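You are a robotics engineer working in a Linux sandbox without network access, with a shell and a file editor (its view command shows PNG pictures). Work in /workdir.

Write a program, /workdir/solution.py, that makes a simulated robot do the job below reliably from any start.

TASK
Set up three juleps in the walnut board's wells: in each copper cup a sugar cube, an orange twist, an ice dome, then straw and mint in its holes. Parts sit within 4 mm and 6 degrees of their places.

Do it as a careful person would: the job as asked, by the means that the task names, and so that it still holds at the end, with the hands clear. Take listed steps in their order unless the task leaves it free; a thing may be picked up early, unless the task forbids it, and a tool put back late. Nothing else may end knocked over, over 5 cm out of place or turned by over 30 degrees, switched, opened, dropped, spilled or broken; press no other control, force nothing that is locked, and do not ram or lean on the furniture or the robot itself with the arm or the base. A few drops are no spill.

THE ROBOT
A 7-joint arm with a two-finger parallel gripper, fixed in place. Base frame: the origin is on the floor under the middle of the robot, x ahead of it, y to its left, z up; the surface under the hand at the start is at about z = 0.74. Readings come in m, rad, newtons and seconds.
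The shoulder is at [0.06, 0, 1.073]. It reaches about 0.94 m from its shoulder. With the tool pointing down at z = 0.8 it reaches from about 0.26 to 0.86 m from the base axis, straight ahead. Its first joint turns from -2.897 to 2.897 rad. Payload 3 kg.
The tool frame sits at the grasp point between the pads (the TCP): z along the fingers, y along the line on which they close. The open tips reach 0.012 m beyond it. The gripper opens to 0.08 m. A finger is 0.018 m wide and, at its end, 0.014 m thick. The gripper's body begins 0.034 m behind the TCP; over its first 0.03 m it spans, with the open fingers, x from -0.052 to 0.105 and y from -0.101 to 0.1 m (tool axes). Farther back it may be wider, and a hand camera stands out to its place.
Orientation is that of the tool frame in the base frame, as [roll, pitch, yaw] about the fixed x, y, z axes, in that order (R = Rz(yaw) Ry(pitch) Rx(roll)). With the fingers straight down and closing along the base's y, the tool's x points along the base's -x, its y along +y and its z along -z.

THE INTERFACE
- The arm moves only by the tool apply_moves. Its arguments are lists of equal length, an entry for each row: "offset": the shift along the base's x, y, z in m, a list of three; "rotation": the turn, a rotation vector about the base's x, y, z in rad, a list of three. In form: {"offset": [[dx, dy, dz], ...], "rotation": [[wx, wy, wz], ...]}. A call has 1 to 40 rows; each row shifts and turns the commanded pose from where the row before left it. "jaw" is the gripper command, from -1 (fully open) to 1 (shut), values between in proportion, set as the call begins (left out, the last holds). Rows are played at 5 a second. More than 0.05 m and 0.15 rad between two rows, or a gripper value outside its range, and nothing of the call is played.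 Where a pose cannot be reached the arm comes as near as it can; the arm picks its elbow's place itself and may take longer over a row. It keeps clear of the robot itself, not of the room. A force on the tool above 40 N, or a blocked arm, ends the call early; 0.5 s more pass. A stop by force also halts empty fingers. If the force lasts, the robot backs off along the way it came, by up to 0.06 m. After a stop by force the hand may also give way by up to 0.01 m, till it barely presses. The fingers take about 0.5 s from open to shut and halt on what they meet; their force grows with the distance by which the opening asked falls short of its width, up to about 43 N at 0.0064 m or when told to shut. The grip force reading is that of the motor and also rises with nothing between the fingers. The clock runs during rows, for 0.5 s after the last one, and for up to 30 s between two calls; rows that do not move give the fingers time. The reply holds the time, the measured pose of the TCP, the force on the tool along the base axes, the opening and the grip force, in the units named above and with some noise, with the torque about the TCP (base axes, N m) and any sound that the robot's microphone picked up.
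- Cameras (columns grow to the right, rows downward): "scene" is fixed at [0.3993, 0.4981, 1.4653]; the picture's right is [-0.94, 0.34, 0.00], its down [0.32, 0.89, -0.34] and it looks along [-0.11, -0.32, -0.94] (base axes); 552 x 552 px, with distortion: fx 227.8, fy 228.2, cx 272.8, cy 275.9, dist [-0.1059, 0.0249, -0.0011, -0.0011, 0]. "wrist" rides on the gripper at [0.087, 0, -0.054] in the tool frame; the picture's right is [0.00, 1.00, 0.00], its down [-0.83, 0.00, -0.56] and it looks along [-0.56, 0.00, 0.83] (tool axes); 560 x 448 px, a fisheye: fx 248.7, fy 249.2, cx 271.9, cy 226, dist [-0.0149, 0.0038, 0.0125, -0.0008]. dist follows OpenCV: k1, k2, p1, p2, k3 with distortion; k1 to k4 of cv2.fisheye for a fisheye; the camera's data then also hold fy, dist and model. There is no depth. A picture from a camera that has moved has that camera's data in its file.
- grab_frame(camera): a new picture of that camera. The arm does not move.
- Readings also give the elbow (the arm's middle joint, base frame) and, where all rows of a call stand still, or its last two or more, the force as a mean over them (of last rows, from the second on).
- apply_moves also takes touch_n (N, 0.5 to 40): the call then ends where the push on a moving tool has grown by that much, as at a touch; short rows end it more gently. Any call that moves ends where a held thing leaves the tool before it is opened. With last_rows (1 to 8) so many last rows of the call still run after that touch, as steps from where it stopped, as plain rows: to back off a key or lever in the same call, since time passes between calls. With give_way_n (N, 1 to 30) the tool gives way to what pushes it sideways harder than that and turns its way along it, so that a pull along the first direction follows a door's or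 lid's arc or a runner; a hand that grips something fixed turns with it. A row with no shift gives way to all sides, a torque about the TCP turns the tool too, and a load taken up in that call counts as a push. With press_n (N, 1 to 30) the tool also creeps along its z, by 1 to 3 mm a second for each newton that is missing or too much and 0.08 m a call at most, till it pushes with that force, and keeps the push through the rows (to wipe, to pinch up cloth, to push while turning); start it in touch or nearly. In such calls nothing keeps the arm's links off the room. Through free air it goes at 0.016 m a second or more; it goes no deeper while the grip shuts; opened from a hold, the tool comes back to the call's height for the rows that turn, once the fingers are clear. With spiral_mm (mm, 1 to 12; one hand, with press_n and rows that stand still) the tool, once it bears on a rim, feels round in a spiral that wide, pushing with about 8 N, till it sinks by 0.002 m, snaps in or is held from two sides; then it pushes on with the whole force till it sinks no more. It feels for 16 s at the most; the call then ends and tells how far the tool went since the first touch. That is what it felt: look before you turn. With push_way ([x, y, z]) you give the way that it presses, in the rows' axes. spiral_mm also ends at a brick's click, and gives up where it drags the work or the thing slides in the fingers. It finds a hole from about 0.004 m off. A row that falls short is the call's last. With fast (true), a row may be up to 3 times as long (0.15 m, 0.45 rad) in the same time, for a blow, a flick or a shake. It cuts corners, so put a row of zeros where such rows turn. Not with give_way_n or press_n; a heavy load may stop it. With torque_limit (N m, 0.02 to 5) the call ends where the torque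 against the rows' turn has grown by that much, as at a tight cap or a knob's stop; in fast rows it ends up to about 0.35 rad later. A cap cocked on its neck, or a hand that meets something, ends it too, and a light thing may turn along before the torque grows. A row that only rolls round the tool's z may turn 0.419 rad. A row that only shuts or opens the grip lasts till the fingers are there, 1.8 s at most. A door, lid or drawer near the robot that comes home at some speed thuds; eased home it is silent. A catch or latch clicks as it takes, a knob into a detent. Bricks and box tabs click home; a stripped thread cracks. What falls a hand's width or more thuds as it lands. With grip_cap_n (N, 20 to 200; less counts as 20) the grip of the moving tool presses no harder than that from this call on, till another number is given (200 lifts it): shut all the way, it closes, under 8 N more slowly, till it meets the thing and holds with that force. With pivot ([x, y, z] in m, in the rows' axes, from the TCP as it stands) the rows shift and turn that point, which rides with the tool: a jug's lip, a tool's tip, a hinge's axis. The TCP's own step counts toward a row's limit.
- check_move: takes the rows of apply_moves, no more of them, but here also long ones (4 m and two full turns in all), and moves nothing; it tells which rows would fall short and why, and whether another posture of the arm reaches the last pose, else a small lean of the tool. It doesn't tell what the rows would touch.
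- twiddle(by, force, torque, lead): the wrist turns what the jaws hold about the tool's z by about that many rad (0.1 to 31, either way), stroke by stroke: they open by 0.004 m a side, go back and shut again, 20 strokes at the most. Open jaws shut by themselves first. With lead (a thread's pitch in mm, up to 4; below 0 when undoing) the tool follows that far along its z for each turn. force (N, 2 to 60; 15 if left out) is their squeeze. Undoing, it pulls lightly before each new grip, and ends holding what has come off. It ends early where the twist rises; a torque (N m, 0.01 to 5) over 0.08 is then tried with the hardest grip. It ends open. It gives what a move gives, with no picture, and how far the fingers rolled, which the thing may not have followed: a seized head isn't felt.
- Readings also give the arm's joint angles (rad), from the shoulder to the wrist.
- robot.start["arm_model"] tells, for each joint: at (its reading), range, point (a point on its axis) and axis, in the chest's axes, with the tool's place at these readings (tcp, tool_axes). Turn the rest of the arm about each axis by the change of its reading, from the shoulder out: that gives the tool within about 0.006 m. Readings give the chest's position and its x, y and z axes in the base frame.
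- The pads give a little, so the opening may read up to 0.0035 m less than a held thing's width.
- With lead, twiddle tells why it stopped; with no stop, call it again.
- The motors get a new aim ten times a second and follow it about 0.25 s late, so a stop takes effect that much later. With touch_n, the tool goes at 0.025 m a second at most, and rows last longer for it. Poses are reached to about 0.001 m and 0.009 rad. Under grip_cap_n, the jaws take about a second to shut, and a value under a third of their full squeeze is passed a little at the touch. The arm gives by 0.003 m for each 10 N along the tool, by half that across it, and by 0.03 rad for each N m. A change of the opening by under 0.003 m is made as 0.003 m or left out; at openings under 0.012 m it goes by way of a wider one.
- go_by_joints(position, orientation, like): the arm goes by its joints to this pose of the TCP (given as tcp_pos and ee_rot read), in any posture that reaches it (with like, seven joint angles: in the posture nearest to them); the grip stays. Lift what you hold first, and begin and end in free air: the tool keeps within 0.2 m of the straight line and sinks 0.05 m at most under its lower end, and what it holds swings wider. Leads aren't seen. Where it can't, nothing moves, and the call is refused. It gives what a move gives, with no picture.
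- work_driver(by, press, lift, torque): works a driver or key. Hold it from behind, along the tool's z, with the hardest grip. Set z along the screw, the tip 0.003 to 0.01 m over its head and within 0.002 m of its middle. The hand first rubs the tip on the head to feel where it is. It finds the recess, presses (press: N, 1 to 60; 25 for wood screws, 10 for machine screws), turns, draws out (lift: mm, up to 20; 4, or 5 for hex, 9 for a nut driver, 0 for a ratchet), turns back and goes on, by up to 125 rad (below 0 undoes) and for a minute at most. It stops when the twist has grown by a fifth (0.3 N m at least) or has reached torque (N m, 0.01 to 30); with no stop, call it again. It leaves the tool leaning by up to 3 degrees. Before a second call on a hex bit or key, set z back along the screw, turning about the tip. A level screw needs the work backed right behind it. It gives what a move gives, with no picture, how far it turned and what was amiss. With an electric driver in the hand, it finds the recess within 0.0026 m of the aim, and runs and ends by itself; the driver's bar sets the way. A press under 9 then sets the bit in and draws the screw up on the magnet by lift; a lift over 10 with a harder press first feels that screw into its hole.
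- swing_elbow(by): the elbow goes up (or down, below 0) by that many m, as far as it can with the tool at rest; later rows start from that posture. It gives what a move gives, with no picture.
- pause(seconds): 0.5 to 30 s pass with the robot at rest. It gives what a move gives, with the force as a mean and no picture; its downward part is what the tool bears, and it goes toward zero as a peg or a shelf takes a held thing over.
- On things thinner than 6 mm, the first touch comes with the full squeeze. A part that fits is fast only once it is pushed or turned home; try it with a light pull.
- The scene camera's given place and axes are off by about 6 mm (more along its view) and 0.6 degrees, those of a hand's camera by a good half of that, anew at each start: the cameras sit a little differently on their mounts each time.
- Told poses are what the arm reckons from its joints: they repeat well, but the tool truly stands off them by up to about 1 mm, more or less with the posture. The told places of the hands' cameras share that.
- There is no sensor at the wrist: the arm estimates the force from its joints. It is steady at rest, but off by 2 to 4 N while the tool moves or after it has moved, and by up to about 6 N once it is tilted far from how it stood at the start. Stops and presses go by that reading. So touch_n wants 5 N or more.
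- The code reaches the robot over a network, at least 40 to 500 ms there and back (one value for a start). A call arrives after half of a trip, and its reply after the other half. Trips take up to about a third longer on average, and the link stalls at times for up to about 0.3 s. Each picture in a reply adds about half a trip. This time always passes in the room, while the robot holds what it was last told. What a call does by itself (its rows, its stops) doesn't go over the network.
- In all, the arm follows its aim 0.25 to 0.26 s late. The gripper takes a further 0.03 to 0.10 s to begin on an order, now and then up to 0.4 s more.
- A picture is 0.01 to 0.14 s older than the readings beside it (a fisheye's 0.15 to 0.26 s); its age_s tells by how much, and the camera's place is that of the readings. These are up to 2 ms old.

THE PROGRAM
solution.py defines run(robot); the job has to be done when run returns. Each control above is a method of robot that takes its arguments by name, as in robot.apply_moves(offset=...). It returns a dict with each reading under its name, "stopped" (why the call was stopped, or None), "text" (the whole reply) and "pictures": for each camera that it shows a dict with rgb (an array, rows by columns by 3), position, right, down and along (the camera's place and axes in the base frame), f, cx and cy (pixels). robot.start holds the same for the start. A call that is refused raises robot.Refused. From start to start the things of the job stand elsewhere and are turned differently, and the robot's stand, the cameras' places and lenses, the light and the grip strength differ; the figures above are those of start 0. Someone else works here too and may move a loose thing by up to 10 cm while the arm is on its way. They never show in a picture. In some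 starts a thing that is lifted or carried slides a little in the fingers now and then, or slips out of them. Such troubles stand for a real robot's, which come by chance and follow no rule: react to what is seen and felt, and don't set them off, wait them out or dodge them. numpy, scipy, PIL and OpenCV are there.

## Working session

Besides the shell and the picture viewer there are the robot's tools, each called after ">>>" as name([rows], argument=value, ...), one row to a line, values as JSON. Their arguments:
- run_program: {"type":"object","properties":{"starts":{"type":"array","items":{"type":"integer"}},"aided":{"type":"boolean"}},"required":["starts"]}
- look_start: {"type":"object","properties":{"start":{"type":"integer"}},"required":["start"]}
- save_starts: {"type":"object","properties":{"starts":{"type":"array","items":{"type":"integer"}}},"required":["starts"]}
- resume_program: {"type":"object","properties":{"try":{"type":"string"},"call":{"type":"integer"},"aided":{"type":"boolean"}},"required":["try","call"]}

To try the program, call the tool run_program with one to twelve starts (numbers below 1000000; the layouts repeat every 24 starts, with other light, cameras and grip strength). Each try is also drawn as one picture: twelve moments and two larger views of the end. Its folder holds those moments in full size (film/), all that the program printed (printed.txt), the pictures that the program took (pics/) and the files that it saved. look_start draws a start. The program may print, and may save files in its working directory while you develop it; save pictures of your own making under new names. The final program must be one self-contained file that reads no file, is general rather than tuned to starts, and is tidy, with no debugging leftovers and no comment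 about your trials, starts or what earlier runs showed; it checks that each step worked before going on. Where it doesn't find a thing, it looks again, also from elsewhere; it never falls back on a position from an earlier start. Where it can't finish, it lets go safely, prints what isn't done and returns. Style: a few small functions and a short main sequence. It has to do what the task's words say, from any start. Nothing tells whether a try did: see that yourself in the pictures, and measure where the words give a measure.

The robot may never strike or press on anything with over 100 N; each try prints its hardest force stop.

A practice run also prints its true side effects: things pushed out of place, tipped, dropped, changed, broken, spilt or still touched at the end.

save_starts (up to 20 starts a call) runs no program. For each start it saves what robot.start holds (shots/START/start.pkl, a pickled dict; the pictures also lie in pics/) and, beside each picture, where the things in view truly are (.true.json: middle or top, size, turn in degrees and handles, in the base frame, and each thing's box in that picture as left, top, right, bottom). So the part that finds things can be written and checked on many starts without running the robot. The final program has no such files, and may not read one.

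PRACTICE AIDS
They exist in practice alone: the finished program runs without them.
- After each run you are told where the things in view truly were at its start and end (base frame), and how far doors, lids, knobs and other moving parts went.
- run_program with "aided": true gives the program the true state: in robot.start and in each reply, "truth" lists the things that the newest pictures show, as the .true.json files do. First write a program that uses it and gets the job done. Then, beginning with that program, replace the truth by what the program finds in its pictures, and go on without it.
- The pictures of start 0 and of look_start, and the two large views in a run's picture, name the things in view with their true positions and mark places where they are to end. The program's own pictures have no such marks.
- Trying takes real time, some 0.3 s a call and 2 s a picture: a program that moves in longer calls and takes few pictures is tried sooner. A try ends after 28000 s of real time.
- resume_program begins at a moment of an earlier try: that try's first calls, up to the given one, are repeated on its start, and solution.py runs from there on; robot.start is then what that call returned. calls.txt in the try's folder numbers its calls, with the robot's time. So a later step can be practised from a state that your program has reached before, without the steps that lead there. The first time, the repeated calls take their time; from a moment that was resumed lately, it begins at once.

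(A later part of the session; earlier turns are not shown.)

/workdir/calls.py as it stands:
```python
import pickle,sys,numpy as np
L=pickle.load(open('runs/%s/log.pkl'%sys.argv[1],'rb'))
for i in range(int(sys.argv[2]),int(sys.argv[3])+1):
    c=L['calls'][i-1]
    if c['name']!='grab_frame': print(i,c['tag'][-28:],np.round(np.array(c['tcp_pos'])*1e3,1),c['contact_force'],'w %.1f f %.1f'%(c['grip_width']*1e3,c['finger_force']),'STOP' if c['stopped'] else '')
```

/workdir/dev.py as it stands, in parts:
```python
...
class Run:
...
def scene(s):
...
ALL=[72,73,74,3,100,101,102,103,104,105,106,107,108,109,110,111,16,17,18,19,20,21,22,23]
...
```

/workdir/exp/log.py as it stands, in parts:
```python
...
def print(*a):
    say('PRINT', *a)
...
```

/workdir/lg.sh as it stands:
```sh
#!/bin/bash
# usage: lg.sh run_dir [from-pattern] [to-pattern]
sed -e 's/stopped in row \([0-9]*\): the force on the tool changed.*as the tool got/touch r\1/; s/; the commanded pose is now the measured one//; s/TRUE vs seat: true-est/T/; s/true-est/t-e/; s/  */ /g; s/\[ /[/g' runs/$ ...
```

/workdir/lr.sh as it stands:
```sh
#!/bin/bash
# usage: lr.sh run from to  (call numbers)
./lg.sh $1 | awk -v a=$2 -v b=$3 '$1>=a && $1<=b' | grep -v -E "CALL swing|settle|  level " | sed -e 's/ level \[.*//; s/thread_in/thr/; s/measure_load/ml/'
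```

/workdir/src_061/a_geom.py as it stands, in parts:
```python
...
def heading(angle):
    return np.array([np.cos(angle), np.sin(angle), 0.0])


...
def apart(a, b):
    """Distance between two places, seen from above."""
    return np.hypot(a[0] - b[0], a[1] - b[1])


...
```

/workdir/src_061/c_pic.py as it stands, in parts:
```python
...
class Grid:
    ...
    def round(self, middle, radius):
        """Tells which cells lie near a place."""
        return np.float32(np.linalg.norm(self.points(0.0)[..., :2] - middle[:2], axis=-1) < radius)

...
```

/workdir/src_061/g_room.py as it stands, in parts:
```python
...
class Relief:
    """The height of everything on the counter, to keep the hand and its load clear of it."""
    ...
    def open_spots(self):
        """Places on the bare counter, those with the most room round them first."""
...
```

```bash
cd /workdir; cat src/g_room.py src/h_plan.py; cat dev.py
```

```text
# ------------------------------------------------------------------ what stands on the counter

class Pair:
    """The heights that two pictures, taken side by side from one level, show by stereo."""
    CELL, LEVEL, RANGE = 0.0013, COUNTER - 0.012, 128

    def __init__(self, a, b):
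        self.lens, base = a.place, apart(a.place, b.place)
        along = heading(bearing(b.place - a.place))
        self.axes = self.CELL * np.array([np.cross(UP, along), along])
        self.corner = at_height(a.place, self.LEVEL) - np.array([277, 231 + self.RANGE]) @ self.axes
        rows, columns = np.indices((554, 540 + self.RANGE), np.int16)
        plane = np.dstack([rows, columns]) @ np.float32(self.axes) + np.float32(self.corner)
        spots = [picture.pixels(plane) for picture in (a, b)]
        lift = np.uint8(np.clip(110 * np.sqrt(np.arange(256) / 50), 0, 255))
        left, right = (lift[picture.at(picture.rgb, at)] for picture, at in zip((a, b), spots))
        matcher = cv2.StereoSGBM_create(0, self.RANGE, 5, P1=300, P2=2400, disp12MaxDiff=1, uniquenessRatio=10,
                                        speckleWindowSize=60, speckleRange=2, mode=cv2.STEREO_SGBM_MODE_SGBM_3WAY)
        shift = np.float32(matcher.compute(left, right)) / 16
        free = [cv2.erode(p.at(p.free, at), np.ones((7, 7))) > 0 for p, at in zip((a, b), spots)]
        known = (shift > 0) & free[0] & free[1][rows, np.clip(columns - np.int16(shift), 0, columns)]
        points = plane + (np.float32(self.lens) - plane) * (shift / (float(base / self.CELL) + shift))[..., None]
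        self.rise = np.float16(np.where(known, points[..., 2] - COUNTER, np.nan))
        raised = points[..., 2] > COUNTER + 0.012
        self.points = thinned(np.vstack([points[::2, ::2][(known & raised)[::2, ::2]],
                                         points[::12, ::12][(known & ~raised)[::12, ::12]]]), 0.003)

    def gap(self, points):
        """How far below the points the surface is seen, along the lines of sight; nan where unknown."""
        spot = self.lens + (points - self.lens) * ((self.LEVEL - self.lens[2]) / (points[:, 2:] - self.lens[2]))
        cells = np.round(self.axes @ (spot - self.corner).T / self.CELL ** 2)
        return points[:, 2] - COUNTER - ndimage.map_coordinates(np.float32(self.rise), cells, order=0, cval=np.nan)


def surfaces(pictures):
    """Points on the counter and on what stands there, where the stereo pairs of a row of pictures agree."""
    pairs = [Pair(a, b) for a, b in zip(pictures, pictures[1:])
             if 0.03 < apart(a.place, b.place) < 0.12 and abs(a.place[2] - b.place[2]) < 0.004]
    kept = []
    for points in np.array_split(thinned(np.vstack([pair.points for pair in pairs]), 0.003), 8):
        gaps = np.array([pair.gap(points) for pair in pairs])
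        agree, through = (np.abs(gaps) < 0.005).sum(0), (gaps > 0.012).sum(0)
        kept.append(points[(agree >= 3) & (agree > 0.8 * through)])
    return np.vstack(kept)


def plain_marble(pictures, middle):
    """A map of where the counter shows bright and without colour."""
    return blend(pictures, (ramp(p.light, -0.75, -0.45) * ramp(np.hypot(p.red, p.blue), 0.2, 0.12) for p in pictures),
                 Grid(middle, Relief.REACH, 0.004).points(COUNTER))


def hand_skin(width):
    """Points on the fingers, the gripper's body, the camera and the wrist, in the tool frame."""
    boxes = [([-0.021, -0.102, -0.044], [0.021, 0.102, -0.034], 0.005),
             ([-0.032, -0.104, -0.1], [0.032, 0.104, -0.042], 0.006),
             ([-0.052, -0.021, -0.085], [0.11, 0.021, -0.041], 0.006)]
    for side in (-1, 1):
        for back, front, thick in ((0.002, FINGERTIP, 0.015), (-0.01, 0.002, 0.02), (-0.034, -0.01, 0.026)):
            boxes.append(([-PAD[0], side * width / 2, back], [PAD[0], side * (width / 2 + thick), front], 0.004))
    wrist = [radius * circle(40) - back * UP for back, radius in zip(np.arange(0.1, 0.3, 0.01), [0.047] * 5 + [0.062] * 15)]
    return np.vstack([box_skin(*box) for box in boxes] + wrist)


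def tray_rim(parts, margin, height):
    """Points on the rim of the low tray in which these parts lie."""
    if len(parts) < 2:
        return np.zeros((0, 3))
    middle, size, angle = cv2.minAreaRect(np.float32([part.foot[:2] for part in parts]))
    half = np.r_[np.divide(size, 2) + margin, 0.0]
    points = box_skin(-half, half, 0.0015)
    points = points[(np.abs(points) > half - 0.005)[:, :2].any(1)]
    return Pose(at_height(middle, COUNTER + height), turn(np.radians(angle) * UP))(points)


class Relief:
    """The height of everything on the counter, to keep the hand and its load clear of it."""
    REACH = 0.8
    MARGINS = (0.0, 0.003, 0.006, 0.010, 0.016)
    FINES = (12.0, 3.0, 1.2, 0.5, 0.2)

    def __init__(self, points, plain, parts, middle, far):
        self.grid = Grid(middle, self.REACH, 0.002)
        self.counter = cv2.morphologyEx(self.drawn(points), cv2.MORPH_CLOSE, self.disc(0.02)) > 0
        self.counter &= cv2.resize(plain, self.counter.shape) > 0.5
        own = cv2.dilate(self.drawn(np.vstack([part.pose(skin(part.kind)) for part in parts])), self.disc(0.011))
        small, domes = ([part for part in parts if part.kind in kinds] for kinds in ((CUBE, TWIST), (DOME,)))
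        self.dish_rim = self.drawn(tray_rim(small, 0.028, 0.009))
        self.rims = np.maximum(self.dish_rim, self.drawn(tray_rim(domes, 0.039, 0.012)))
        dish = cv2.dilate(self.drawn(np.reshape([part.pose(0.025 * UP) for part in small], (-1, 3))), self.disc(0.05))
        self.taken = (dish > 0) | (own > COUNTER + 0.06)
        points = points[points[:, 2] > np.maximum(np.maximum(own + 0.015, dish), COUNTER + 0.018)[self.cells(points)]]
        area = self.patch_area(points)
        cards = points[((points - middle) @ far > 0.15) & (points[:, 2] > COUNTER + 0.045) & (area > 0.002)][::3]
        self.fixed = cv2.dilate(self.drawn(points[area > 0.00012]), np.ones((2, 2)))
        self.fixed = np.clip(cv2.medianBlur(self.fixed, 5), self.fixed - 0.005, self.fixed)
        for rise in np.arange(0, 0.22, 0.005):  # the tops of the leaning cards lie too near the camera for stereo
            higher = cards + rise * (UP + np.tan(np.radians(30)) * far)
            self.fixed = np.maximum(self.fixed, cv2.dilate(self.drawn(higher[higher[:, 2] < 1.01]), np.ones((2, 2))))
        block = [part.pose(0.036 * UP) for part in parts if part.kind in (STRAW, MINT) and part.way[2] > 0.99]
        self.fixed = np.maximum(self.fixed, cv2.dilate(self.drawn(np.reshape(block, (-1, 3))), self.disc(0.012)))
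        self.stand(parts)

    def patch_area(self, points):
        """The area of the connected patch that each point belongs to. Tiny patches are noise."""
        patches = cv2.morphologyEx(np.uint8(self.drawn(points) > 0), cv2.MORPH_CLOSE, np.ones((3, 3)))
        labels = cv2.connectedComponents(patches)[1]
        return np.bincount(labels.ravel())[labels[self.cells(points)]] * self.grid.cell ** 2

    def disc(self, radius):
        size = 2 * int(np.ceil(radius / self.grid.cell)) + 1
        return cv2.getStructuringElement(cv2.MORPH_ELLIPSE, (size, size))

    def cells(self, points):
        cells = np.clip(np.round(self.grid.cells(points)).astype(int), 0, self.grid.size - 1)
        return cells[..., 1], cells[..., 0]

    def drawn(self, points):
        image = np.zeros((self.grid.size, self.grid.size), np.float32)
        np.maximum.at(image, self.cells(points), points[:, 2].astype(np.float32))
        return image

    def stand(self, parts):
        """Takes these parts as standing among the fixed things."""
        heights = np.maximum(self.fixed, self.drawn(np.vstack([part.pose(skin(part.kind)) for part in parts])))
        self.ceilings = [cv2.dilate(heights, self.disc(margin)) + margin for margin in self.MARGINS]
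        return self

    def fine(self, points):
        """A cost that grows as the points come near to anything, or to what stands above them."""
        if points[:, 2].min() < COUNTER + 0.001:
            return np.inf
        cells = self.cells(points)
        depths = [(ceiling[cells] - points[:, 2]).max() for ceiling in self.ceilings]
        return (sum(fine * (0.3 + 0.7 * ramp(depth, 0, 0.015)) for fine, depth in zip(self.FINES, depths) if depth > 0)
                + 2 * ramp((self.rims[cells] - points[:, 2]).max(), 0.002, 0.006))

    def fouls(self, points):
        """The share of the points that lie inside something."""
        return np.mean(np.maximum(self.ceilings[0], self.rims)[self.cells(points)] > points[:, 2])

    def open_spots(self):
        """Places on the bare counter, those with the most room round them first."""
        def room(blocked):
            return cv2.distanceTransform(np.uint8(~blocked), cv2.DIST_L2, 5) * self.grid.cell

        level = np.minimum(room(~self.counter), room(self.taken | (self.ceilings[0] > 0)))
        return self.grid.peaks(np.minimum(level, 0.09) + 0.2 * np.minimum(room(self.ceilings[0] > COUNTER + 0.04), 0.2)
                               + 0.01 * level, 0.06, 0.02, COUNTER, most=60)

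    def headroom(self, points):
        """How far the points have to be raised to pass over everything."""
        return (np.maximum(self.ceilings[-1][self.cells(points)], COUNTER + 0.03) - points[:, 2]).max()


# ------------------------------------------------------------------ choosing a grip

def tips(pose):
    """The corners of the fingertips, seen along the line on which they close."""
    return pose([[-PAD[0], 0, FINGERTIP], [PAD[0], 0, FINGERTIP]])


def grasp_on(kind, tilt, yaw):
    """The tool's pose in a part's frame. Leaves, and things taken aslant, are held nearer to the fingertips."""
    if kind in (CUBE, TWIST):
        return Pose((kind.grip - PAD[2] + (0.004 if kind is CUBE else 0.008) * abs(tilt)) * UP, facing(yaw, tilt)).backed(PAD[2])
    return Pose(kind.grip * UP, facing(yaw, tilt)).backed(0.004 * (kind is MINT or abs(tilt) > 0.5))


def girth(part, tool):
    """How wide a part is between the pads of a tool at this pose. A stalk's crown is a little flattened."""
    return part.kind.width * (1 - 0.2 * (part.kind is MINT) * (part.way @ tool.R[:, 1]) ** 2)


def crown_grasps(stalk):
    """Tool poses that take a lying stalk by its leaves from any side, with the fingers beside its stem,
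    each with a cost for how near to the pads' edges it holds them, and for holding them aslant."""
    crown, options = stalk.pose(CROWN * UP), []
    for yaw, tilt, roll in product(ALL_ROUND, np.outer([1, -1], [0.04, 0.12, 0.2, 0.32, 0.5, 0.75]).flat, (0.0, 0.2, -0.2)):
        R = facing(yaw, tilt) @ turn([roll, 0.0, 0.0])
        if stalk.way @ R[:, 2] < -0.8:
            continue
        stem = np.outer(np.linspace(-0.06, -0.01, 26), stalk.way @ R)
        stem = stem[np.abs(stem[:, 1]) > 0.012]
        slant = 0.5 * abs(roll) + 1.5 * ramp(abs(stalk.way @ R[:, 1]), 0.28, 0.45)
        for aside, depth in product((0.0, 0.005, -0.005, 0.0085, -0.0085), (0.001, 0.0065, 0.01)):
            pose = Pose(crown - R @ [aside, 0.0, depth], R)
            beside = np.maximum(np.abs(stem[:, 0] + aside) - PAD[0], stem[:, 2] + depth - FINGERTIP)
            if (beside[np.abs(stem[:, 1]) < 0.036] > STEM_RADIUS + 0.0007).all():
                options.append((pose, slant + 80 * abs(aside) + 100 * depth + 3 * (abs(aside) + depth > 0.0135)))
    return options


def side_grasps(part):
    """Tool poses that take a fallen cup or dome across its axis."""
    return [(part.pose @ grasp_on(part.kind, tilt, yaw), 0.0)
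            for tilt, yaw in product(np.outer([1, -1], [1.0, 1.3, 1.6, 1.9, 2.2]).flat, part.kind.sides)]


def parting(kind):
    """The opening that lets go of a part."""
    return kind.opening if kind in (CUP, DOME, MINT) else kind.width + 0.005


def release_pose(kind, seat, grasp):
    """The tool's pose for letting go of a part over its seat, the fingertips just clear of the cup or the straw."""
    pose = seat @ grasp
    if kind is STRAW:
        return pose.shifted(UP * max(seat.p[2] + STRAW.grip - 0.003 - pose.p[2], 0.0))
    if kind is CUP or (kind is MINT and abs(pose.R[:, 0] @ seat.R[:, 0]) > 0.99):
        return pose
    top = seat.p[2] + (STICK + 0.003 if kind is MINT else CUP_HEIGHT - kind.seat[2] + 0.0015)
    return pose.shifted(UP * (top - tips(pose)[:, 2].min()))


def clear_of_counter(pose, opening):
    """The tool's pose, raised if the hand would touch the counter at this opening."""
    return pose.shifted(UP * max(COUNTER + 0.002 - pose(hand_skin(opening))[:, 2].min(), 0.0))


def sight_line(grasp):
    """Points between the camera and the foot of a held stick, in the tool frame."""
    return np.linspace(LENS, grasp.inverse()(0.03 * UP), 40)[:-4]


class Planner:
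    """Weighs tool poses by the room round the hand and by the arm's reach."""
    LIMIT = 11.0

    def __init__(self, joints, relief):
        self.joints, self.relief, self.shunned = joints, relief, []

    def cost(self, pose, hand):
        lean = np.arccos(np.clip(-pose.R[2, 2], -1, 1))
        if lean > 1.55:
            return np.inf
        failed = sum(np.linalg.norm(pose.p - other.p) < 0.012 and np.abs(pose.R - other.R).max() < 0.4
                     for other in self.shunned)
        return max(self.relief.fine(pose(hand)), self.relief.fine(pose.backed(0.04)(hand))) + 0.3 * lean ** 2 + 3 * failed

    def strain(self, pose, rise):
        """The cost of reaching a pose, and the same pose this much higher, with the arm."""
        postures = []
        for near in (pose, pose.backed(0.03), pose.shifted(rise * UP)):
            postures.append(self.joints.solve(near))
            if postures[-1] is None:
                return np.inf
        forearm = self.joints.forearm(postures[0])
        return self.relief.fine(forearm) + 0.3 * self.relief.fine(forearm - 0.03 * UP) + self.joints.unease(postures[0])

    def costs(self, poses, hand, rise=0.025):
        """The cost of each pose; those out of reach, and those much worse than the best, count as impossible."""
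        costs, best = np.array([self.cost(pose, hand) for pose in poses]), np.inf
        for k in np.argsort(costs):
            costs[k] += self.strain(poses[k], rise) if costs[k] < min(self.LIMIT, best + 4) else np.inf
            best = min(best, costs[k])
        return np.where(costs < self.LIMIT, costs, np.inf)

    def best(self, options, opening):
        """The least cost among poses that each bring a cost of their own, and the pose that has it."""
        hand, best = hand_skin(opening), (np.inf, None)
        for pose, cost in sorted(options, key=lambda option: option[1]):
            for weigh in (lambda: self.cost(pose, hand), lambda: self.strain(pose, 0.02)):
                cost += weigh() if cost < min(best[0], self.LIMIT) else np.inf
            if cost < min(best[0], self.LIMIT):
                best = (cost, pose)
        return best

    def grasp(self, part, seat, at_pick, at_seat):
        """The cost of the best way to take a part to its seat, the grasp, and the seat's turn that goes with it,
        given what else stands about at either end."""
        kind, best = part.kind, (np.inf, None, 0.0)
        yaws, rise = np.array(kind.sides), 0.07 if kind in (DOME, STRAW, MINT) else 0.025
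        spin = np.abs(wrap(yaws[:, None] - yaws))
        alike = part.fallen | (np.abs(wrap(spin, 2 * np.pi / kind.turns)) < 1e-6)
        turning = np.where(alike, 0.0 if kind.turns == ROUND else 0.3 * (spin > 0.1), np.inf)
        picking, seating = self.among(at_pick), self.among(at_seat)
        for rank, tilt in enumerate(kind.tilts):
            grasps = [grasp_on(kind, tilt, yaw) for yaw in yaws]
            slant = 0.15 * rank + 1.5 * (kind in (CUBE, TWIST) and rank > 0)
            if slant < best[0]:
                pick = picking.costs([part.pose @ grasp for grasp in grasps], hand_skin(kind.opening)) + slant
                if pick.min() < best[0]:
                    hand = np.vstack([hand_skin(parting(kind))] + [sight_line(grasps[0])] * (kind is MINT))
                    total = pick[:, None] + turning + seating.costs([release_pose(kind, seat, g) for g in grasps], hand, rise)
                    i, j = np.unravel_index(total.argmin(), total.shape)
                    best = min(best, (total[i, j], grasps[i], yaws[j] - yaws[i]), key=lambda option: option[0])
        return best

    def stirring(self, seat, tilt):
        """The least cost of stirring round a seat with a stalk that is held at this tilt, and the tool's axes for it."""
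        grasps = [grasp_on(MINT, tilt, yaw) for yaw in ALL_ROUND]
        roaming = np.vstack([hand_skin(MINT.width) + way @ grasps[0].R for way in 0.016 * circle(4)])
        costs = self.costs([seat @ grasp for grasp in grasps], roaming, 0.11)
        return costs.min(), seat.R @ grasps[costs.argmin()].R

    def poker(self, stalk, seat):
        """The cost of the best way to take a stalk and stir round a seat with it, the grasp, and the tool's axes there."""
        best = (np.inf, None, None)
        for tilt in (0.75, 0.62, 0.9, 1.1):
            grasps = [grasp_on(MINT, tilt, yaw) for yaw in ALL_ROUND]
            pick = self.costs([stalk.pose @ grasp for grasp in grasps], hand_skin(MINT.opening)) + tilt
            if pick.min() < best[0]:
                work, axes = self.stirring(seat, tilt)
                best = min(best, (pick.min() + work, grasps[pick.argmin()], axes), key=lambda option: option[0])
        return best

    def raking(self, stalk):
        """The cost and the way of a thin tip that takes a lying stalk to where its leaves are easy to grip.
        The tip pushes it backward by its head, or rolls it round its foot by its neck."""
        start = Pose(at_height(stalk.foot, 0.0), turn(bearing(stalk.way) * UP))
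        lying, bends = start.inverse() @ stalk.pose, np.array([0.35, 0.7, 1.1])
        body, head, neck = lying(skin(MINT, 0.003)), lying(STICK * UP) - 0.01 * UP, lying(0.085 * UP) - 0.006 * UP
        grips = [(start.inverse() @ pose, cost) for pose, cost in crown_grasps(stalk) if cost < 0.8][::7]
        fouled, best = self.relief.fouls(start(body)), (np.inf, [])
        for touch, gap, moves in ((head, [0.0045, 0, 0], product((0.04, 0.08), (0, *bends[:2], *-bends[:2]))),
                                  (neck, [0, -0.008, 0], product([0], bends)), (neck, [0, 0.008, 0], product([0], -bends))):
            work = self.stirring(Pose(start(touch + gap), np.eye(3)), 0.75)[0]
            for back, angle in moves:
                frames = [start @ Pose(-share * back * heading(share * angle / 2), turn(share * angle * UP))
                          for share in np.linspace(0, 1, 7)]
                way = [start(touch + gap)] + [frame(touch) for frame in frames]
                cost = (0.5 * (work + self.relief.fine(np.array(way))) + 10 * back * abs(angle)
                        + 10 * (max(self.relief.fouls(frame(body)) for frame in frames) - fouled)
                        + 5 * np.mean(~self.relief.counter[self.relief.cells(frames[-1](body))]))
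                if cost < best[0]:
                    grip = self.best([(frames[-1] @ pose, own) for pose, own in grips], MINT.opening)[0]
                    best = min(best, (cost + min(grip, self.LIMIT), way), key=lambda option: option[0])
        return best

    def among(self, parts):
        """A planner for which these parts stand about."""
        planner = copy(self)
        planner.relief = copy(self.relief).stand(parts)
        return planner
import glob,pickle,time,sys
exec(''.join(open(f).read() for f in sorted(glob.glob('/workdir/src/*.py'))))
COUNTER=0.74
def loadset(s,mount=None):
    d=pickle.load(open(f'/workdir/data/s{s}.pkl','rb'))
    if mount is None:
        try: mount=pickle.load(open('/workdir/data/mounts.pkl','rb'))[s]
        except Exception: mount=np.zeros(6)
    white=white_of([v['pic'] for v in d['views']])
    P=[Picture(v['pic'],Pose(v['p'],v['R']),v['width'],mount,white) for v in d['views']]
    return P,d
def truth(d,name): return [t for t in d['truth'] if name in t['name']]
def save(f,im): cv2.imwrite('/workdir/v/'+f,np.clip(im,0,255).astype(np.uint8)[...,::-1] if im.ndim==3 else np.clip(im,0,255).astype(np.uint8))
def tile(ims,cols):
    ims=list(ims)
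    while len(ims)%cols: ims.append(np.zeros_like(ims[0]))
    return np.vstack([np.hstack(ims[i:i+cols]) for i in range(0,len(ims),cols)])
np.set_printoptions(linewidth=170,suppress=True,precision=2)
class Run:
    def __init__(s,name):
        s.dir=glob.glob(f'/workdir/runs/{name}*')[0] if '_' not in name else '/workdir/runs/'+name
        s.L=pickle.load(open(s.dir+'/log.pkl','rb')); s.F=s.L['frames']
        names=sorted(glob.glob(s.dir+'/pics/*_wrist.png'),key=lambda n:int(n.split('/')[-1].split('_')[0]))[1:]
        for f,n in zip(s.F,names): f['file']=n
    def rgb(s,f): return cv2.imread(f['file'])[...,::-1]
    def pic(s,f): return Picture({**f['cam'],'rgb':s.rgb(f)},Pose(f['p'],f['R']),f['width'],s.L['mount'],s.L['white'])
    def sel(s,tag=None,kind=None,well=None): return [f for f in s.F if (tag is None or f['tag']==tag) and (kind is None or f['step'] and kind in f['step'][0]) and (well is None or f['step'] and f['step'][1]==well)]
def label(im,t):
    im=np.ascontiguousarray(im).astype(np.uint8); cv2.putText(im,str(t),(3,13),0,0.45,(255,255,0),1); return im
NM={'cup':CUP,'cube':CUBE,'twist':TWIST,'dome':DOME,'straw':STRAW,'mint':MINT,'board':BOARD}
def true_part(t):
    k=next((k for n,k in NM.items() if n in t['name'] and 'block' not in t['name']),None)
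    if k is None: return None
    return Part(k,np.array(t['centre'])-UP*(k.outline[-1][0]/2 if k.outline else 0.011),np.radians(t['yaw']))
def relief_of(r):
    rel=Relief.__new__(Relief); rel.grid=Grid(r.L['middle'],0.8,0.002); rel.fixed=r.L['fixed']; return rel
import os
def scene(s):
    f=f'/workdir/data/scene{s}.pkl'
    if os.path.exists(f): d=pickle.load(open(f,'rb'))
    else:
        r=Run(sorted(os.path.basename(os.path.dirname(x)) for x in glob.glob(f'/workdir/runs/*_start{s}/log.pkl'))[-1])
        P=[r.pic(f) for f in r.F if not f['step']][-31:]; o,n=r.L['middle'],r.L['far']; mid=o-0.1*heading(n)-0.03*heading(n+np.pi/2)
        parts=[(k.name,f.pose.p,f.pose.R) for k in KINDS for f in find(k,P,mid,0.45)[:3]]
        d=dict(o=o,n=n,parts=parts,points=surfaces(P),plain=plain_marble(P,o),start=r.L['start']); pickle.dump(d,open(f,'wb'))
    parts=[]
    for name,p,R in d['parts']:
        q=Part([k for k in KINDS if k.name==name][0],p); q.pose=Pose(p,R); parts.append(q)
    return d,parts
ALL=[72,73,74,3,100,101,102,103,104,105,106,107,108,109,110,111,16,17,18,19,20,21,22,23]
def sweep_of(s):
    d,parts=scene(s); r=Run(os.path.basename(d['run'])); r.L['mount']=d['mount']
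    return [r.pic(f) for f in r.F if f['tag']=='survey'][-31:]
def ortho(P,mid,far,reach,cell,z=COUNTER+0.01):
    n=int(reach/cell); v,u=np.mgrid[-n:n,-n:n]*cell
    pts=np.float32(at_height(mid,z)+u[...,None]*heading(far-np.pi/2)-v[...,None]*heading(far))
    tot=w=0
    for p in P:
        px,wt=p.view_of(pts); wt=(wt/20)**6
        tot=tot+p.at(np.float32(p.rgb),px)*wt[...,None]; w=w+wt
    return tot/(w[...,None]+1e-20)
```

```bash
cd /workdir; ./sm.sh 063; ./lg.sh 063_start159 | grep -n -E "survey|searched|about|PRINT" | head -30
```

```text
== 063_start156 1409 calls 2401 s
   straw0 @827 844:trouble: straw isn't where (1.0 0 0)
   stalk2 @1374 laid (3.3 0 3)*2
   stalk1 @1385 (5.2 0 6 X) (1.6 0 3)*2
   stalk0 @1396 laid (2.7 0 7 X) (1.8 0 4)*2
== 063_start157 2119 calls 3496 s
   cube2 @244 327:trouble: mint isn't where  369:trouble: fingers missed mi laid poke*4 (c 0.7 1 0)
   cube0 @572 poke*5 (c 1.6 1 0)
   twist0 @806 poke*17 1117:trouble: mint isn't where  poke*3 (c 1.9 2 0)(t 1.3 0 60 X)
   dome2 @1209 (340.3 82 0 X)
   straw0 @1545 1674:trouble: fingers missed st (88.9 0 0 X)
   stalk2 @2079 (196.5 0 83 X)*2 (85.5 0 3 X)
   stalk1 @2093 laid (4.2 0 7 X) (2.6 0 3)*2
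   stalk0 @2104 laid (4.1 0 4 X) (1.0 0 3)*2
== 063_start158 1471 calls 2334 s
   cube1 @311 poke*3 (c 2.4 1 0)
   cube0 @481 poke*5 (c 1.1 1 0)
   dome0 @833 (87.0 0 0 X)
   straw2 @877 (283.6 0 0 X)
   stalk2 @1438 (6.0 0 8 X) (2.3 0 3)*2
   stalk1 @1447 laid (3.1 0 7 X) (1.2 0 3)*2
   stalk0 @1456 laid (88.9 0 3 X)*3
== 063_start159 1280 calls 2246 s
   cube0 @366 poke*2 (c 1.8 0 0)
   dome0 @672 (86.3 0 0 X)
   straw2 @714 (224.9 0 0 X)
   stalk2 @1194 laid (3.1 0 7 X) (1.4 0 3)*2
   stalk1 @1203 (3.0 0 7 X) (2.0 0 3)*2
   stalk0 @1212 1194:trouble: no mint can be fo*2 1276:not done: mint of julep 1
== 063_start160 1782 calls 2888 s
   cube2 @221 laid poke*5 (c 2.6 1 0)
   cube0 @549 poke*3 (c 0.2 1 0)
   twist0 @796 824:trouble: twist has rolled  (c 0.4 0 0)(t 1.3 1 0)
   dome2 @866 885:trouble: dome slipped from (0.5 0 0)
   dome1 @932 (88.5 0 0 X)
   straw0 @1151 (88.1 0 0 X)
   stalk2 @1743 laid (4.1 0 4 X) (1.4 0 3)*2
   stalk1 @1756 (3.8 0 5) (1.9 0 3)*2
   stalk0 @1767 laid (87.2 0 3 X)*3
== 063_start161 1702 calls 2858 s
   cup0 @182 198:trouble: cup slipped from  (1.1 0 0)
   cube2 @268 poke*3 (c 1.2 1 0)
   cube1 @412 poke*3 (c 1.1 2 0)
   cube0 @524 poke (c 2.0 1 0)
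   twist2 @638 poke*3 (c 1.3 1 0)(t 1.8 1 0)
   dome2 @813 829:trouble: dome slipped from (2.5 0 0)
   dome0 @914 (86.9 0 0 X)
   straw2 @956 (240.8 0 0 X)
   stalk2 @1666 laid (6.4 0 8 X) (2.5 0 3) (1.9 0 3)*2
   stalk1 @1675 (5.6 0 8 X) (1.4 0 2)*2
   stalk0 @1686 laid (89.4 0 2 X)*3
== 063_start162 1413 calls 2340 s
   cube2 @218 poke*7 (c 1.7 0 0)
   dome2 @607 (172.4 3 0 X)
   straw2 @725 (254.0 0 0 X)
   straw0 @948 c (87.2 0 0 X) 948:trouble: straw didn't arri 948:trouble: straw is out of r*2
   stalk2 @1375 (4.5 0 8 X) (2.8 0 6) (3.7 0 3)*3
   stalk1 @1389 laid (84.3 0 3 X)*3
   stalk0 @1400 laid (5.8 0 8 X) (2.9 0 3)*2 1409:not done: straw of julep 1
== 063_start163 1497 calls 2390 s
   cup2 @78 94:trouble: cup slipped from  c (1.2 0 0)
   cube2 @288 laid (c 2.1 0 0)
   cube1 @415 poke*5 (c 0.9 2 0)
   dome1 @770 (88.3 0 0 X)
   straw2 @848 (425.9 0 0 X)
   stalk2 @1465 1044:trouble: fingers missed mi laid (5.2 0 8 X) (4.9 0 6 X) (3.0 0 2)*2
   stalk1 @1477 (90.8 0 2 X)*2 (85.2 0 5 X)
   stalk0 @1486 1356:trouble: mint isn't where  laid (4.8 0 8 X) (2.9 0 5)*2
== 063_start164 1471 calls 2253 s
   dome2 @575 (200.6 20 0 X)
   dome1 @618 647:trouble: dome isn't where  (2.1 0 0)
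   straw0 @875 (86.6 0 0 X)
   stalk2 @1401 (3.0 0 6) (3.2 0 7 X) (0.9 0 3) (0.3 0 3)
   stalk1 @1413 laid (88.1 0 3 X)*3 (87.8 0 3 X)*2
   stalk0 @1458 1243:trouble: fingers missed mi laid (6.9 0 5 X) (6.5 0 6 X) (4.7 0 3 X)*2
== 063_start165 1725 calls 3370 s
   cube2 @222 laid poke*5 (c 2.6 1 0)
   cube1 @419 poke*7 (c 2.5 0 0)
   dome2 @760 (328.1 84 0 X)
   straw2 @876 (413.3 0 0 X)
   stalk2 @1621 1219:trouble: fingers met somet (278.6 0 83 X)*2 (90.5 0 4 X)*2
   stalk1 @1665 (2.6 0 5) (4.0 0 8 X) (3.6 0 8 X) (2.6 0 3) (3.4 0 4) (1.7 0 3)
   stalk0 @1712 laid (5.4 0 7 X) (3.7 0 6) (3.5 0 6) (2.8 0 3)*2
== 063_start166 1418 calls 2305 s
   cup2 @78 c (1.5 0 0)
   cube0 @407 421:trouble: mint isn't where  poke*2 (c 1.5 2 0)
   twist0 @627 604:trouble: mint isn't where *2 627:trouble: arm met something 639:trouble: arm couldn't get  651:trouble: arm met something
   dome2 @722 653:trouble: arm met something (0.9 0 0)
   dome1 @653 (243.5 79 0 X)
   straw2 @758 772:trouble: straw isn't where (1.7 0 0)
   straw0 @955 (88.6 0 0 X)
   stalk2 @1226 (3.9 0 7 X) (1.7 0 3) (3.8 0 8 X) (1.2 0 2)
   stalk1 @1271 1217:trouble: arm met something*2
   stalk0 @1283 1226:trouble: arm met something laid (4.7 0 8 X) (2.6 0 4) 1416:not done: twist of julep 1 1416:not done: mint of julep 2
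== 063_start167 1474 calls 2465 s
   cube2 @219 laid poke*2 (c 1.7 1 0)
   dome0 @662 (87.3 1 0 X)
   straw1 @778 (87.8 0 0 X)
   straw0 @1010 c (162.9 0 90 X) 946:trouble: straw didn't arri 1010:trouble: no straw can be f*2
   stalk2 @1432 (4.1 0 8 X) (2.9 0 3)*2
   stalk1 @1446 laid (5.3 0 8 X) (1.1 0 3)*2
   stalk0 @1461 laid (88.9 0 3 X)*4 1472:not done: straw of julep 1
1:78  survey mount [0.8 -1. -5.3 -1.7 2.1 1.4] [('cup', 3), ('cube', 3), ('twist', 3), ('dome', 3), ('straw', 3), ('mint', 3)] board -1
255:1194  searched []
256:1194  PRINT trouble: no mint stalk can be found
262:1276  searched []
263:1276  PRINT trouble: no mint stalk can be found
264:1276  PRINT not done: the mint stalk of julep 1
```

```bash
cd /workdir; ./lr.sh 063_start164 1150 1330
```

```text
1156  leaves True 29.4 9.3
1174  held stand_up off [-83.5 22.2 -3.6] tilt 3/3 yaw -4 w 29.4 f 9.0
1186  inspect mint stalk 1 T [82.7 -30.5 -0.2] yaw 1 tilt 3 | seen foot [0.9 1.4 -0.5] mid [3.4 -2. -0.6] yaw 4.7 tilt 3.8 q 1.00
1186  choose [247.8 532.5 880.7] 0.2 [-0. 0. 4.]
1195  leaves True 30.1 11.9
1210  held stand_up off [-86.5 0.1 -3.5] tilt 3/3 yaw -4 w 30.1 f 12.0
1222  inspect mint stalk 1 T [82.7 -30.5 -0.2] yaw 1 tilt 3 | seen foot [-2. -1.4 -0.5] mid [1.2 -0.8 -0.5] yaw 4.6 tilt 3.0 q 1.00
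1222  FIT mint stalk 0
1222  plan [193.6 774.2 748.4] inf
1222  choose [193.6 774.2 748.4] 2.3 [-5. -0. 1.]
1231  close t-e [-1.9 0. 0.6] yaw 1 tilt 83
1241  STOP lay_out/fetch/take/grip/pinch_leaves stopped in row 3: the held thing left the tool [0.9, -3.4, 0.7] [0.2399, 0.7623, 0.7557]
1241  leaves False 24.5 25.8
1243  PRINT trouble: the fingers missed the mint stalk
1243  plan [189.9 774. 748.4] inf
1243  choose [189.9 774. 748.4] 1.9 [0. -0. 10.]
1250  close t-e [-8. 0.2 0.3] yaw 1 tilt 83
1268  leaves True 28.3 9.2
1273  held lay_out/fetch off [6.5 -2.8 2.3] tilt 83/82 yaw -0 w 28.3 f 9.0 level
1286  laid out
1286  plan [684.3 427.8 748.8] 0.8 tilt 0.75
1293  close t-e [-5. 4.9 0.3] yaw 2 tilt 83
1302  leaves True 29.4 9.6
1307  held fetch off [5.5 -1.1 4.1] tilt 83/82 yaw 1 w 29.4 f 8.9 level
1309  held thr/ml off [4.9 -1.5 3.7] tilt 2/0 yaw -1 w 29.4 f 9.0
1309  fit_held q 1.00 moved [-0.4 0.5 0.4] t-e [-0.4 -2. -6. ] yaw -1 tilt 2
1311  held thr off [5.3 -2.2 3.1] tilt 2/0 yaw -1 w 29.4 f 9.2
1320  held thr/feel_in off [5.2 -2.7 3.2] tilt 2/0 yaw -1 w 29.4 f 8.9
```

```bash
cd /workdir; ./lg.sh 063_start159 | grep -v -E "CALL swing|settle|  level " | sed -e 's/ level \[.*//' | awk '$1>=900' | grep -E "FIT|plan|choose|rak|RAK|close|laid|about|leaves|STOP|PRINT|poker|searched|NOT"; cat > t191.py <<'E'
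from dev import *
r=Run('063_start159')
last={}
for f in r.F:
    for t in f['truth']:
        if 'mint' in t['name']:
            k=(tuple(np.round(t['centre'],2)),t['tilt'])
            if k!=last.get(t['name']) and f['load']!='mint stalk': print(f['call'],t['name'],k,t['yaw']); last[t['name']]=k
print(r.L['middle'],r.L['far'], r.L['middle']-0.1*heading(r.L['far'])-0.03*heading(r.L['far']+np.pi/2))
E
python3 t191.py | head -50
```

```text
914  FIT mint stalk 2
914  choose [447.9 -67.2 748.7] 0.1 [0. -0. 1.]
914  choose [420.4 142.1 748.7] 0.3 [-0. -0. 1.]
914  choose [752.1 176.7 748.5] 3.0 [5. -0. 6.5]
921  close t-e [-330.7 -34.5 0.4] yaw -0 tilt 83
935  leaves True 27.0 12.4
951  laid out
951  choose [447.9 -67.2 748.7] 0.1 [0. -0. 1.]
951  choose [420.4 142.1 748.7] 0.3 [-0. -0. 1.]
951  plan [447.9 -67.2 748.7] 2.2 tilt 1.10
951  plan [420.4 142.1 748.7] 2.9 tilt 0.75
958  close t-e [0.5 -1.1 -0.3] yaw -0 tilt 83
967  leaves True 29.7 16.4
998  choose [565.7 92.1 880.2] 0.5 [-0. -0. 4.]
1010  leaves True 29.7 17.2
1038  FIT mint stalk 1
1038  plan [420.4 142.1 748.7] 2.9 tilt 0.75
1048  close t-e [1.1 1.4 -0.4] yaw 1 tilt 83
1060  leaves True 29.7 16.9
1097  choose [558.7 179.7 880.6] 0.5 [0. -0. 4.]
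1107  leaves True 29.4 14.3
1127  FIT mint stalk 0
1194  searched []
1194  PRINT trouble: no mint stalk can be found
1194  FIT again mint stalk 2
1203  FIT again mint stalk 1
1212  FIT again mint stalk 0
1276  searched []
1276  PRINT trouble: no mint stalk can be found
1276  PRINT not done: the mint stalk of julep 1
2 mint stalk ((np.float64(0.45), np.float64(-0.07), np.float64(0.75)), 83) 178.0
2 mint stalk ((np.float64(0.42), np.float64(0.14), np.float64(0.75)), 83) 3.0
4 mint stalk ((np.float64(0.45), np.float64(-0.07), np.float64(0.75)), 83) 178.0
4 mint stalk ((np.float64(0.42), np.float64(0.14), np.float64(0.75)), 83) 3.0
6 mint stalk ((np.float64(0.45), np.float64(-0.07), np.float64(0.75)), 83) 178.0
6 mint stalk ((np.float64(0.42), np.float64(0.14), np.float64(0.75)), 83) 3.0
8 mint stalk ((np.float64(0.45), np.float64(-0.07), np.float64(0.75)), 83) 178.0
8 mint stalk ((np.float64(0.42), np.float64(0.14), np.float64(0.75)), 83) 3.0
10 mint stalk ((np.float64(0.45), np.float64(-0.07), np.float64(0.75)), 83) 178.0
10 mint stalk ((np.float64(0.42), np.float64(0.14), np.float64(0.75)), 83) 3.0
12 mint stalk ((np.float64(0.45), np.float64(-0.07), np.float64(0.75)), 83) 178.0
12 mint stalk ((np.float64(0.42), np.float64(0.14), np.float64(0.75)), 83) 3.0
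14 mint stalk ((np.float64(0.45), np.float64(-0.07), np.float64(0.75)), 83) 178.0
14 mint stalk ((np.float64(0.42), np.float64(0.14), np.float64(0.75)), 83) 3.0
16 mint stalk ((np.float64(0.45), np.float64(-0.07), np.float64(0.75)), 83) 178.0
16 mint stalk ((np.float64(0.42), np.float64(0.14), np.float64(0.75)), 83) 3.0
18 mint stalk ((np.float64(0.45), np.float64(-0.07), np.float64(0.75)), 83) 178.0
18 mint stalk ((np.float64(0.42), np.float64(0.14), np.float64(0.75)), 83) 3.0
20 mint stalk ((np.float64(0.45), np.float64(-0.07), np.float64(0.75)), 83) 178.0
20 mint stalk ((np.float64(0.42), np.float64(0.14), np.float64(0.75)), 83) 3.0
22 mint stalk ((np.float64(0.45), np.float64(-0.07), np.float64(0.75)), 83) 178.0
22 mint stalk ((np.float64(0.42), np.float64(0.14), np.float64(0.75)), 83) 3.0
24 mint stalk ((np.float64(0.45), np.float64(-0.07), np.float64(0.75)), 83) 178.0
24 mint stalk ((np.float64(0.42), np.float64(0.14), np.float64(0.75)), 83) 3.0
26 mint stalk ((np.float64(0.45), np.float64(-0.07), np.float64(0.75)), 83) 178.0
26 mint stalk ((np.float64(0.42), np.float64(0.14), np.float64(0.75)), 83) 3.0
28 mint stalk ((np.float64(0.45), np.float64(-0.07), np.float64(0.75)), 83) 178.0
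28 mint stalk ((np.float64(0.42), np.float64(0.14), np.float64(0.75)), 83) 3.0
30 mint stalk ((np.float64(0.45), np.float64(-0.07), np.float64(0.75)), 83) 178.0
30 mint stalk ((np.float64(0.42), np.float64(0.14), np.float64(0.75)), 83) 3.0
32 mint stalk ((np.float64(0.45), np.float64(-0.07), np.float64(0.75)), 83) 178.0
32 mint stalk ((np.float64(0.42), np.float64(0.14), np.float64(0.75)), 83) 3.0
34 mint stalk ((np.float64(0.45), np.float64(-0.07), np.float64(0.75)), 83) 178.0
34 mint stalk ((np.float64(0.42), np.float64(0.14), np.float64(0.75)), 83) 3.0
36 mint stalk ((np.float64(0.45), np.float64(-0.07), np.float64(0.75)), 83) 178.0
36 mint stalk ((np.float64(0.42), np.float64(0.14), np.float64(0.75)), 83) 3.0
38 mint stalk ((np.float64(0.45), np.float64(-0.07), np.float64(0.75)), 83) 178.0
38 mint stalk ((np.float64(0.42), np.float64(0.14), np.float64(0.75)), 83) 3.0
40 mint stalk ((np.float64(0.45), np.float64(-0.07), np.float64(0.75)), 83) 178.0
40 mint stalk ((np.float64(0.42), np.float64(0.14), np.float64(0.75)), 83) 3.0
42 mint stalk ((np.float64(0.45), np.float64(-0.07), np.float64(0.75)), 83) 178.0
42 mint stalk ((np.float64(0.42), np.float64(0.14), np.float64(0.75)), 83) 3.0
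44 mint stalk ((np.float64(0.45), np.float64(-0.07), np.float64(0.75)), 83) 178.0
44 mint stalk ((np.float64(0.42), np.float64(0.14), np.float64(0.75)), 83) 3.0
46 mint stalk ((np.float64(0.45), np.float64(-0.07), np.float64(0.75)), 83) 178.0
46 mint stalk ((np.float64(0.42), np.float64(0.14), np.float64(0.75)), 83) 3.0
48 mint stalk ((np.float64(0.45), np.float64(-0.07), np.float64(0.75)), 83) 178.0
48 mint stalk ((np.float64(0.42), np.float64(0.14), np.float64(0.75)), 83) 3.0
50 mint stalk ((np.float64(0.45), np.float64(-0.07), np.float64(0.75)), 83) 178.0
50 mint stalk ((np.float64(0.42), np.float64(0.14), np.float64(0.75)), 83) 3.0Traceback (most recent call last):
  File "/workdir/t191.py", line 8, in <module>
    if k!=last.get(t['name']) and f['load']!='mint stalk': print(f['call'],t['name'],k,t['yaw']); last[t['name']]=k
                                                           ~~~~~^^^^^^^^^^^^^^^^^^^^^^^^^^^^^^^^
BrokenPipeError: [Errno 32] Broken pipe
```

```bash
cd /workdir; python3 calls.py 063_start164 1231 1245; ./lr.sh 063_start157 760 900
```

```text
1232 lay_out/fetch [214.4 676.3 882.3] [0.1, -2.7, 1.2] w 38.8 f 0.1 
1233 lay_out/fetch [240.9 758.1 795.8] [-1.0, -2.6, -0.8] w 38.8 f 0.1 
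1234 lay_out/fetch [240.5 758.1 795.8] [0.7, -2.4, -0.9] w 38.8 f 0.0 
1235 lay_out/fetch [240.8 758.2 796. ] [0.8, -2.4, -1.0] w 38.8 f 0.0 
1236 lay_out/fetch/frame [240.8 758.2 795.9] [0.9, -2.5, -0.9] w 38.8 f 0.0 
1238 lay_out/fetch/take [239.8 762.3 755.8] [0.8, -3.5, 0.6] w 38.8 f 0.0 
1239 fetch/take/grip/pinch_leaves [239.9 762.2 755.7] [0.8, -3.5, 0.8] w 32.9 f 0.1 
1240 fetch/take/grip/pinch_leaves [239.9 762.3 755.7] [1.0, -3.4, 0.6] w 30.1 f 0.0 
1241 fetch/take/grip/pinch_leaves [239.9 762.3 755.7] [0.9, -3.4, 0.7] w 24.5 f 25.8 STOP
1242 lay_out/fetch/take [239.9 762.3 755.7] [0.9, -3.4, 0.7] w 39.2 f 0.1 
1243 lay_out/fetch/take [240.3 757.2 794.8] [-1.0, -1.9, 0.2] w 39.2 f 0.1 
1244 lay_out/fetch/look_closely [240.6 757.5 795.3] [-0.8, -1.8, 0.3] w 50.0 f 0.0 
1245 lay_out/fetch/look_closely [221.2 847.  923.3] [-0.4, -1.9, -0.3] w 50.0 f 0.0 
768  see sugar cube q 1.22 t-e [0.4 0.1 -0.5] yaw 4 tilt 90 err [-0.6 -0.3] -1.3 lens [-0.5 9.9 145.3]
768  see orange twist q 1.12 t-e [-0.1 -0. 0. ] yaw 1 tilt 0 err [0.2 -1.5] -0.7 lens [-0.5 9.9 145.3]
768  FIT orange twist 1
768  plan [480.5 369.1 751. ] 2.9 tilt 0.00
768  plan [449.3 334.3 751. ] 2.9 tilt 0.00
777  close t-e [1.4 -1.7 0. ] yaw -2 tilt 0
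788  held fetch off [-1.4 -0.3 -0.3] tilt 0/0 yaw 0 w 14.4 f 14.3
791  held drop_in off [-0.9 0.2 -0.4] tilt 0/0 yaw 0 w 14.4 f 14.1
796  held drop_in off [-1.1 0.3 -0.6] tilt 0/0 yaw -0 w 14.4 f 13.6
806  see sugar cube q 1.16 t-e [-0.1 -0.1 -0.5] yaw -0 tilt 0 err [-0.2 -0.1] 0.0 lens [-1.2 8.3 145.4]
806  see orange twist q 1.10 t-e [0.4 -0.3 0. ] yaw 2 tilt 0 err [-1. -2.7] -1.7 lens [-1.2 8.3 145.4]
806  FIT orange twist 0
806  plan [449.3 334.3 751. ] 0.0 tilt 0.00
815  close t-e [1.1 -0.9 0. ] yaw -2 tilt 0
826  held fetch off [-3.3 -0.2 -0.6] tilt 1/0 yaw -1 w 14.5 f 13.1
829  UNWIND
831  held drop_in off [-2.8 -0. 0.1] tilt 1/0 yaw -0 w 14.4 f 12.7
835  held drop_in off [-2.7 -0. -0. ] tilt 1/0 yaw -0 w 14.4 f 12.6
847  see sugar cube q 1.18 t-e [0. -0.2 -0.5] yaw 1 tilt 90 err [-0.4 -3.8] -1.9 lens [0.4 8. 144.8]
847  see orange twist q 0.91 t-e [-0.7 -1.5 0. ] yaw 0 tilt 60 err [-1.4 -6.4] 2.4 lens [0.4 8. 144.8]
847  poker [293.6 390.6 749. ] inf
847  poker [411.3 719.1 749.3] inf
847  poker [474.1 173.3 750.8] 1.4
854  close t-e [-179. 215.2 -0.6] yaw -6 tilt 83
863  leaves True 30.4 10.7
868  held nudge/fetch off [103.3 185.4 189. ] tilt 83/83 yaw -7 w 30.4 f 10.6 level
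870  held nudge off [25.1 -122.9 160.5] tilt 83/50 yaw 2 w 30.4 f 10.4 level
870  see sugar cube q 1.32 t-e [0.7 -0.8 -0.5] yaw 0 tilt 90 err [-0.4 -4.7] -1.1 lens [-2.2 -5.8 146.3]
870  see orange twist q 0.86 t-e [0. -2.1 0. ] yaw 2 tilt 60 err [-1.4 -7.3] 1.3 lens [-2.2 -5.8 146.3]
873  CALL go_by_joints time_s: 1312.4 tcp_pos: [0.2219, 0.4413, 1.09] ee_rot: [-3.138, 0.623, 0.86] contact_force: [0.0, 1.
873  UNWIND
875  held nudge/ml off [34.6 123.5 197.2] tilt 83/0 yaw -4 w 30.4 f 10.4
875  fit_held q 1.00 moved [-1.5 -0.6 1.1] t-e [37.6 -145.5 -180.8] yaw -4 tilt 83
890  poke -13.1,-12.0 -5.6,-4.6 did -13.3,-12.4 -5.4,-4.5
892  held nudge off [23.2 -121.2 160.5] tilt 83/50 yaw 2 w 29.8 f 6.3 level
892  see sugar cube q 1.25 t-e [0.8 -0.2 -0.5] yaw -0 tilt 90 err [1.6 -3.1] -8.0 lens [-2.6 -4.4 147.6]
892  see orange twist q 0.91 t-e [0.7 -2.1 0. ] yaw -1 tilt 60 err [-0.8 -5. ] -1.5 lens [-2.6 -4.4 147.6]
892  learn 0.1,-0.2 +-1.4
894  held nudge/ml off [35.5 122.3 198. ] tilt 83/1 yaw -4 w 29.8 f 7.1
894  fit_held q 1.00 moved [1.8 -0.2 -1.2] t-e [35.6 -146.3 -181.5] yaw -4 tilt 83
900  poke 15.9,-7.3 9.8,-5.4 did 16.1,-7.2 10.1,-5.5
```

```bash
cd /workdir; cat > t192.py <<'E'
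from dev import *
for s in ALL:
    d,parts=scene(s); o,n=d['o'],d['n']; c=o-0.1*heading(n)-0.03*heading(n+np.pi/2)
    rel=Relief(d['points'],d['plain'],parts,o,heading(n))
    sp=rel.open_spots()[:16]
    print(s%24,'parts %.2f'%max(apart(p.middle,c) for p in parts),np.round([apart(x,c) for x in sp],2))
E
python3 t192.py
```

```text
0 parts 0.34 [0.38 0.18 0.24 0.23 0.21 0.27 0.26 0.26 0.48 0.19 0.34 0.49 0.46 0.59 0.46 0.58]
1 parts 0.33 [0.38 0.23 0.39 0.19 0.31 0.21 0.32 0.54 0.52 0.19 0.62 0.63 0.56]
2 parts 0.31 [0.25 0.23 0.23 0.39 0.35 0.36 0.26 0.47 0.47 0.55 0.01 0.48 0.38 0.57 0.07 0.56]
3 parts 0.34 [0.39 0.39 0.29 0.23 0.31 0.32 0.27 0.19 0.51 0.6  0.25 0.27 0.21 0.47 0.59 0.22]
4 parts 0.32 [0.36 0.29 0.24 0.28 0.27 0.51 0.21 0.33 0.56 0.51 0.14 0.27 0.25 0.21 0.58 0.27]
5 parts 0.32 [0.36 0.26 0.3  0.53 0.45 0.3  0.57 0.15 0.51 0.59 0.59 0.59 0.2  0.25]
6 parts 0.41 [0.38 0.45 0.28 0.51 0.33 0.48 0.45 0.36 0.41 0.57 0.17 0.26 0.21 0.22 0.31 0.3 ]
7 parts 0.33 [0.4  0.29 0.39 0.49 0.27 0.22 0.52 0.07 0.58 0.51 0.21 0.17 0.21 0.59 0.25 0.19]
8 parts 0.34 [0.4  0.51 0.4  0.42 0.52 0.32 0.29 0.24 0.21 0.18 0.29 0.27 0.29 0.2  0.04 0.2 ]
9 parts 0.32 [0.36 0.25 0.14 0.52 0.5  0.27 0.22 0.33 0.6  0.34 0.5  0.5  0.57 0.29 0.54]
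10 parts 0.33 [0.36 0.4  0.28 0.19 0.53 0.29 0.24 0.51 0.25 0.57 0.56 0.29 0.61 0.58 0.58 0.29]
11 parts 0.33 [0.41 0.26 0.4  0.28 0.51 0.53 0.54 0.5  0.2  0.19 0.46 0.58 0.44 0.5  0.47 0.51]
12 parts 0.33 [0.36 0.2  0.37 0.52 0.51 0.59 0.19 0.16 0.59 0.58 0.2  0.59 0.59 0.53]
13 parts 0.33 [0.39 0.3  0.38 0.58 0.54 0.53 0.3  0.26 0.08 0.15 0.34 0.2  0.51 0.59 0.59 0.47]
14 parts 0.32 [0.21 0.38 0.35 0.36 0.42 0.32 0.54 0.23 0.51 0.57 0.21 0.07 0.02 0.24 0.58 0.09]
15 parts 0.30 [0.42 0.26 0.28 0.49 0.42 0.31 0.29 0.52 0.24 0.16 0.29 0.25 0.11 0.3  0.58 0.23]
16 parts 0.32 [0.41 0.38 0.23 0.54 0.48 0.32 0.31 0.58 0.27 0.33 0.26 0.51 0.05 0.29 0.5  0.29]
17 parts 0.33 [0.42 0.49 0.27 0.21 0.3  0.29 0.4  0.47 0.14 0.54 0.21 0.35 0.58 0.58 0.59 0.51]
18 parts 0.34 [0.32 0.33 0.4  0.25 0.52 0.51 0.55 0.59 0.15 0.13 0.21 0.25 0.58 0.58]
19 parts 0.33 [0.39 0.39 0.33 0.31 0.09 0.28 0.23 0.54 0.18 0.29 0.23 0.29 0.55 0.25 0.57 0.55]
20 parts 0.33 [0.21 0.22 0.44 0.31 0.42 0.55 0.5  0.62 0.25 0.59 0.59 0.28 0.5  0.47]
21 parts 0.31 [0.39 0.44 0.55 0.27 0.32 0.21 0.24 0.22 0.35 0.34 0.38 0.24 0.18 0.53 0.61 0.61]
22 parts 0.31 [0.3  0.39 0.26 0.22 0.47 0.43 0.53 0.32 0.59 0.09 0.52 0.17 0.25 0.22 0.6  0.6 ]
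23 parts 0.34 [0.34 0.32 0.1  0.25 0.51 0.52 0.49 0.53 0.14 0.62 0.59 0.59 0.22]
```

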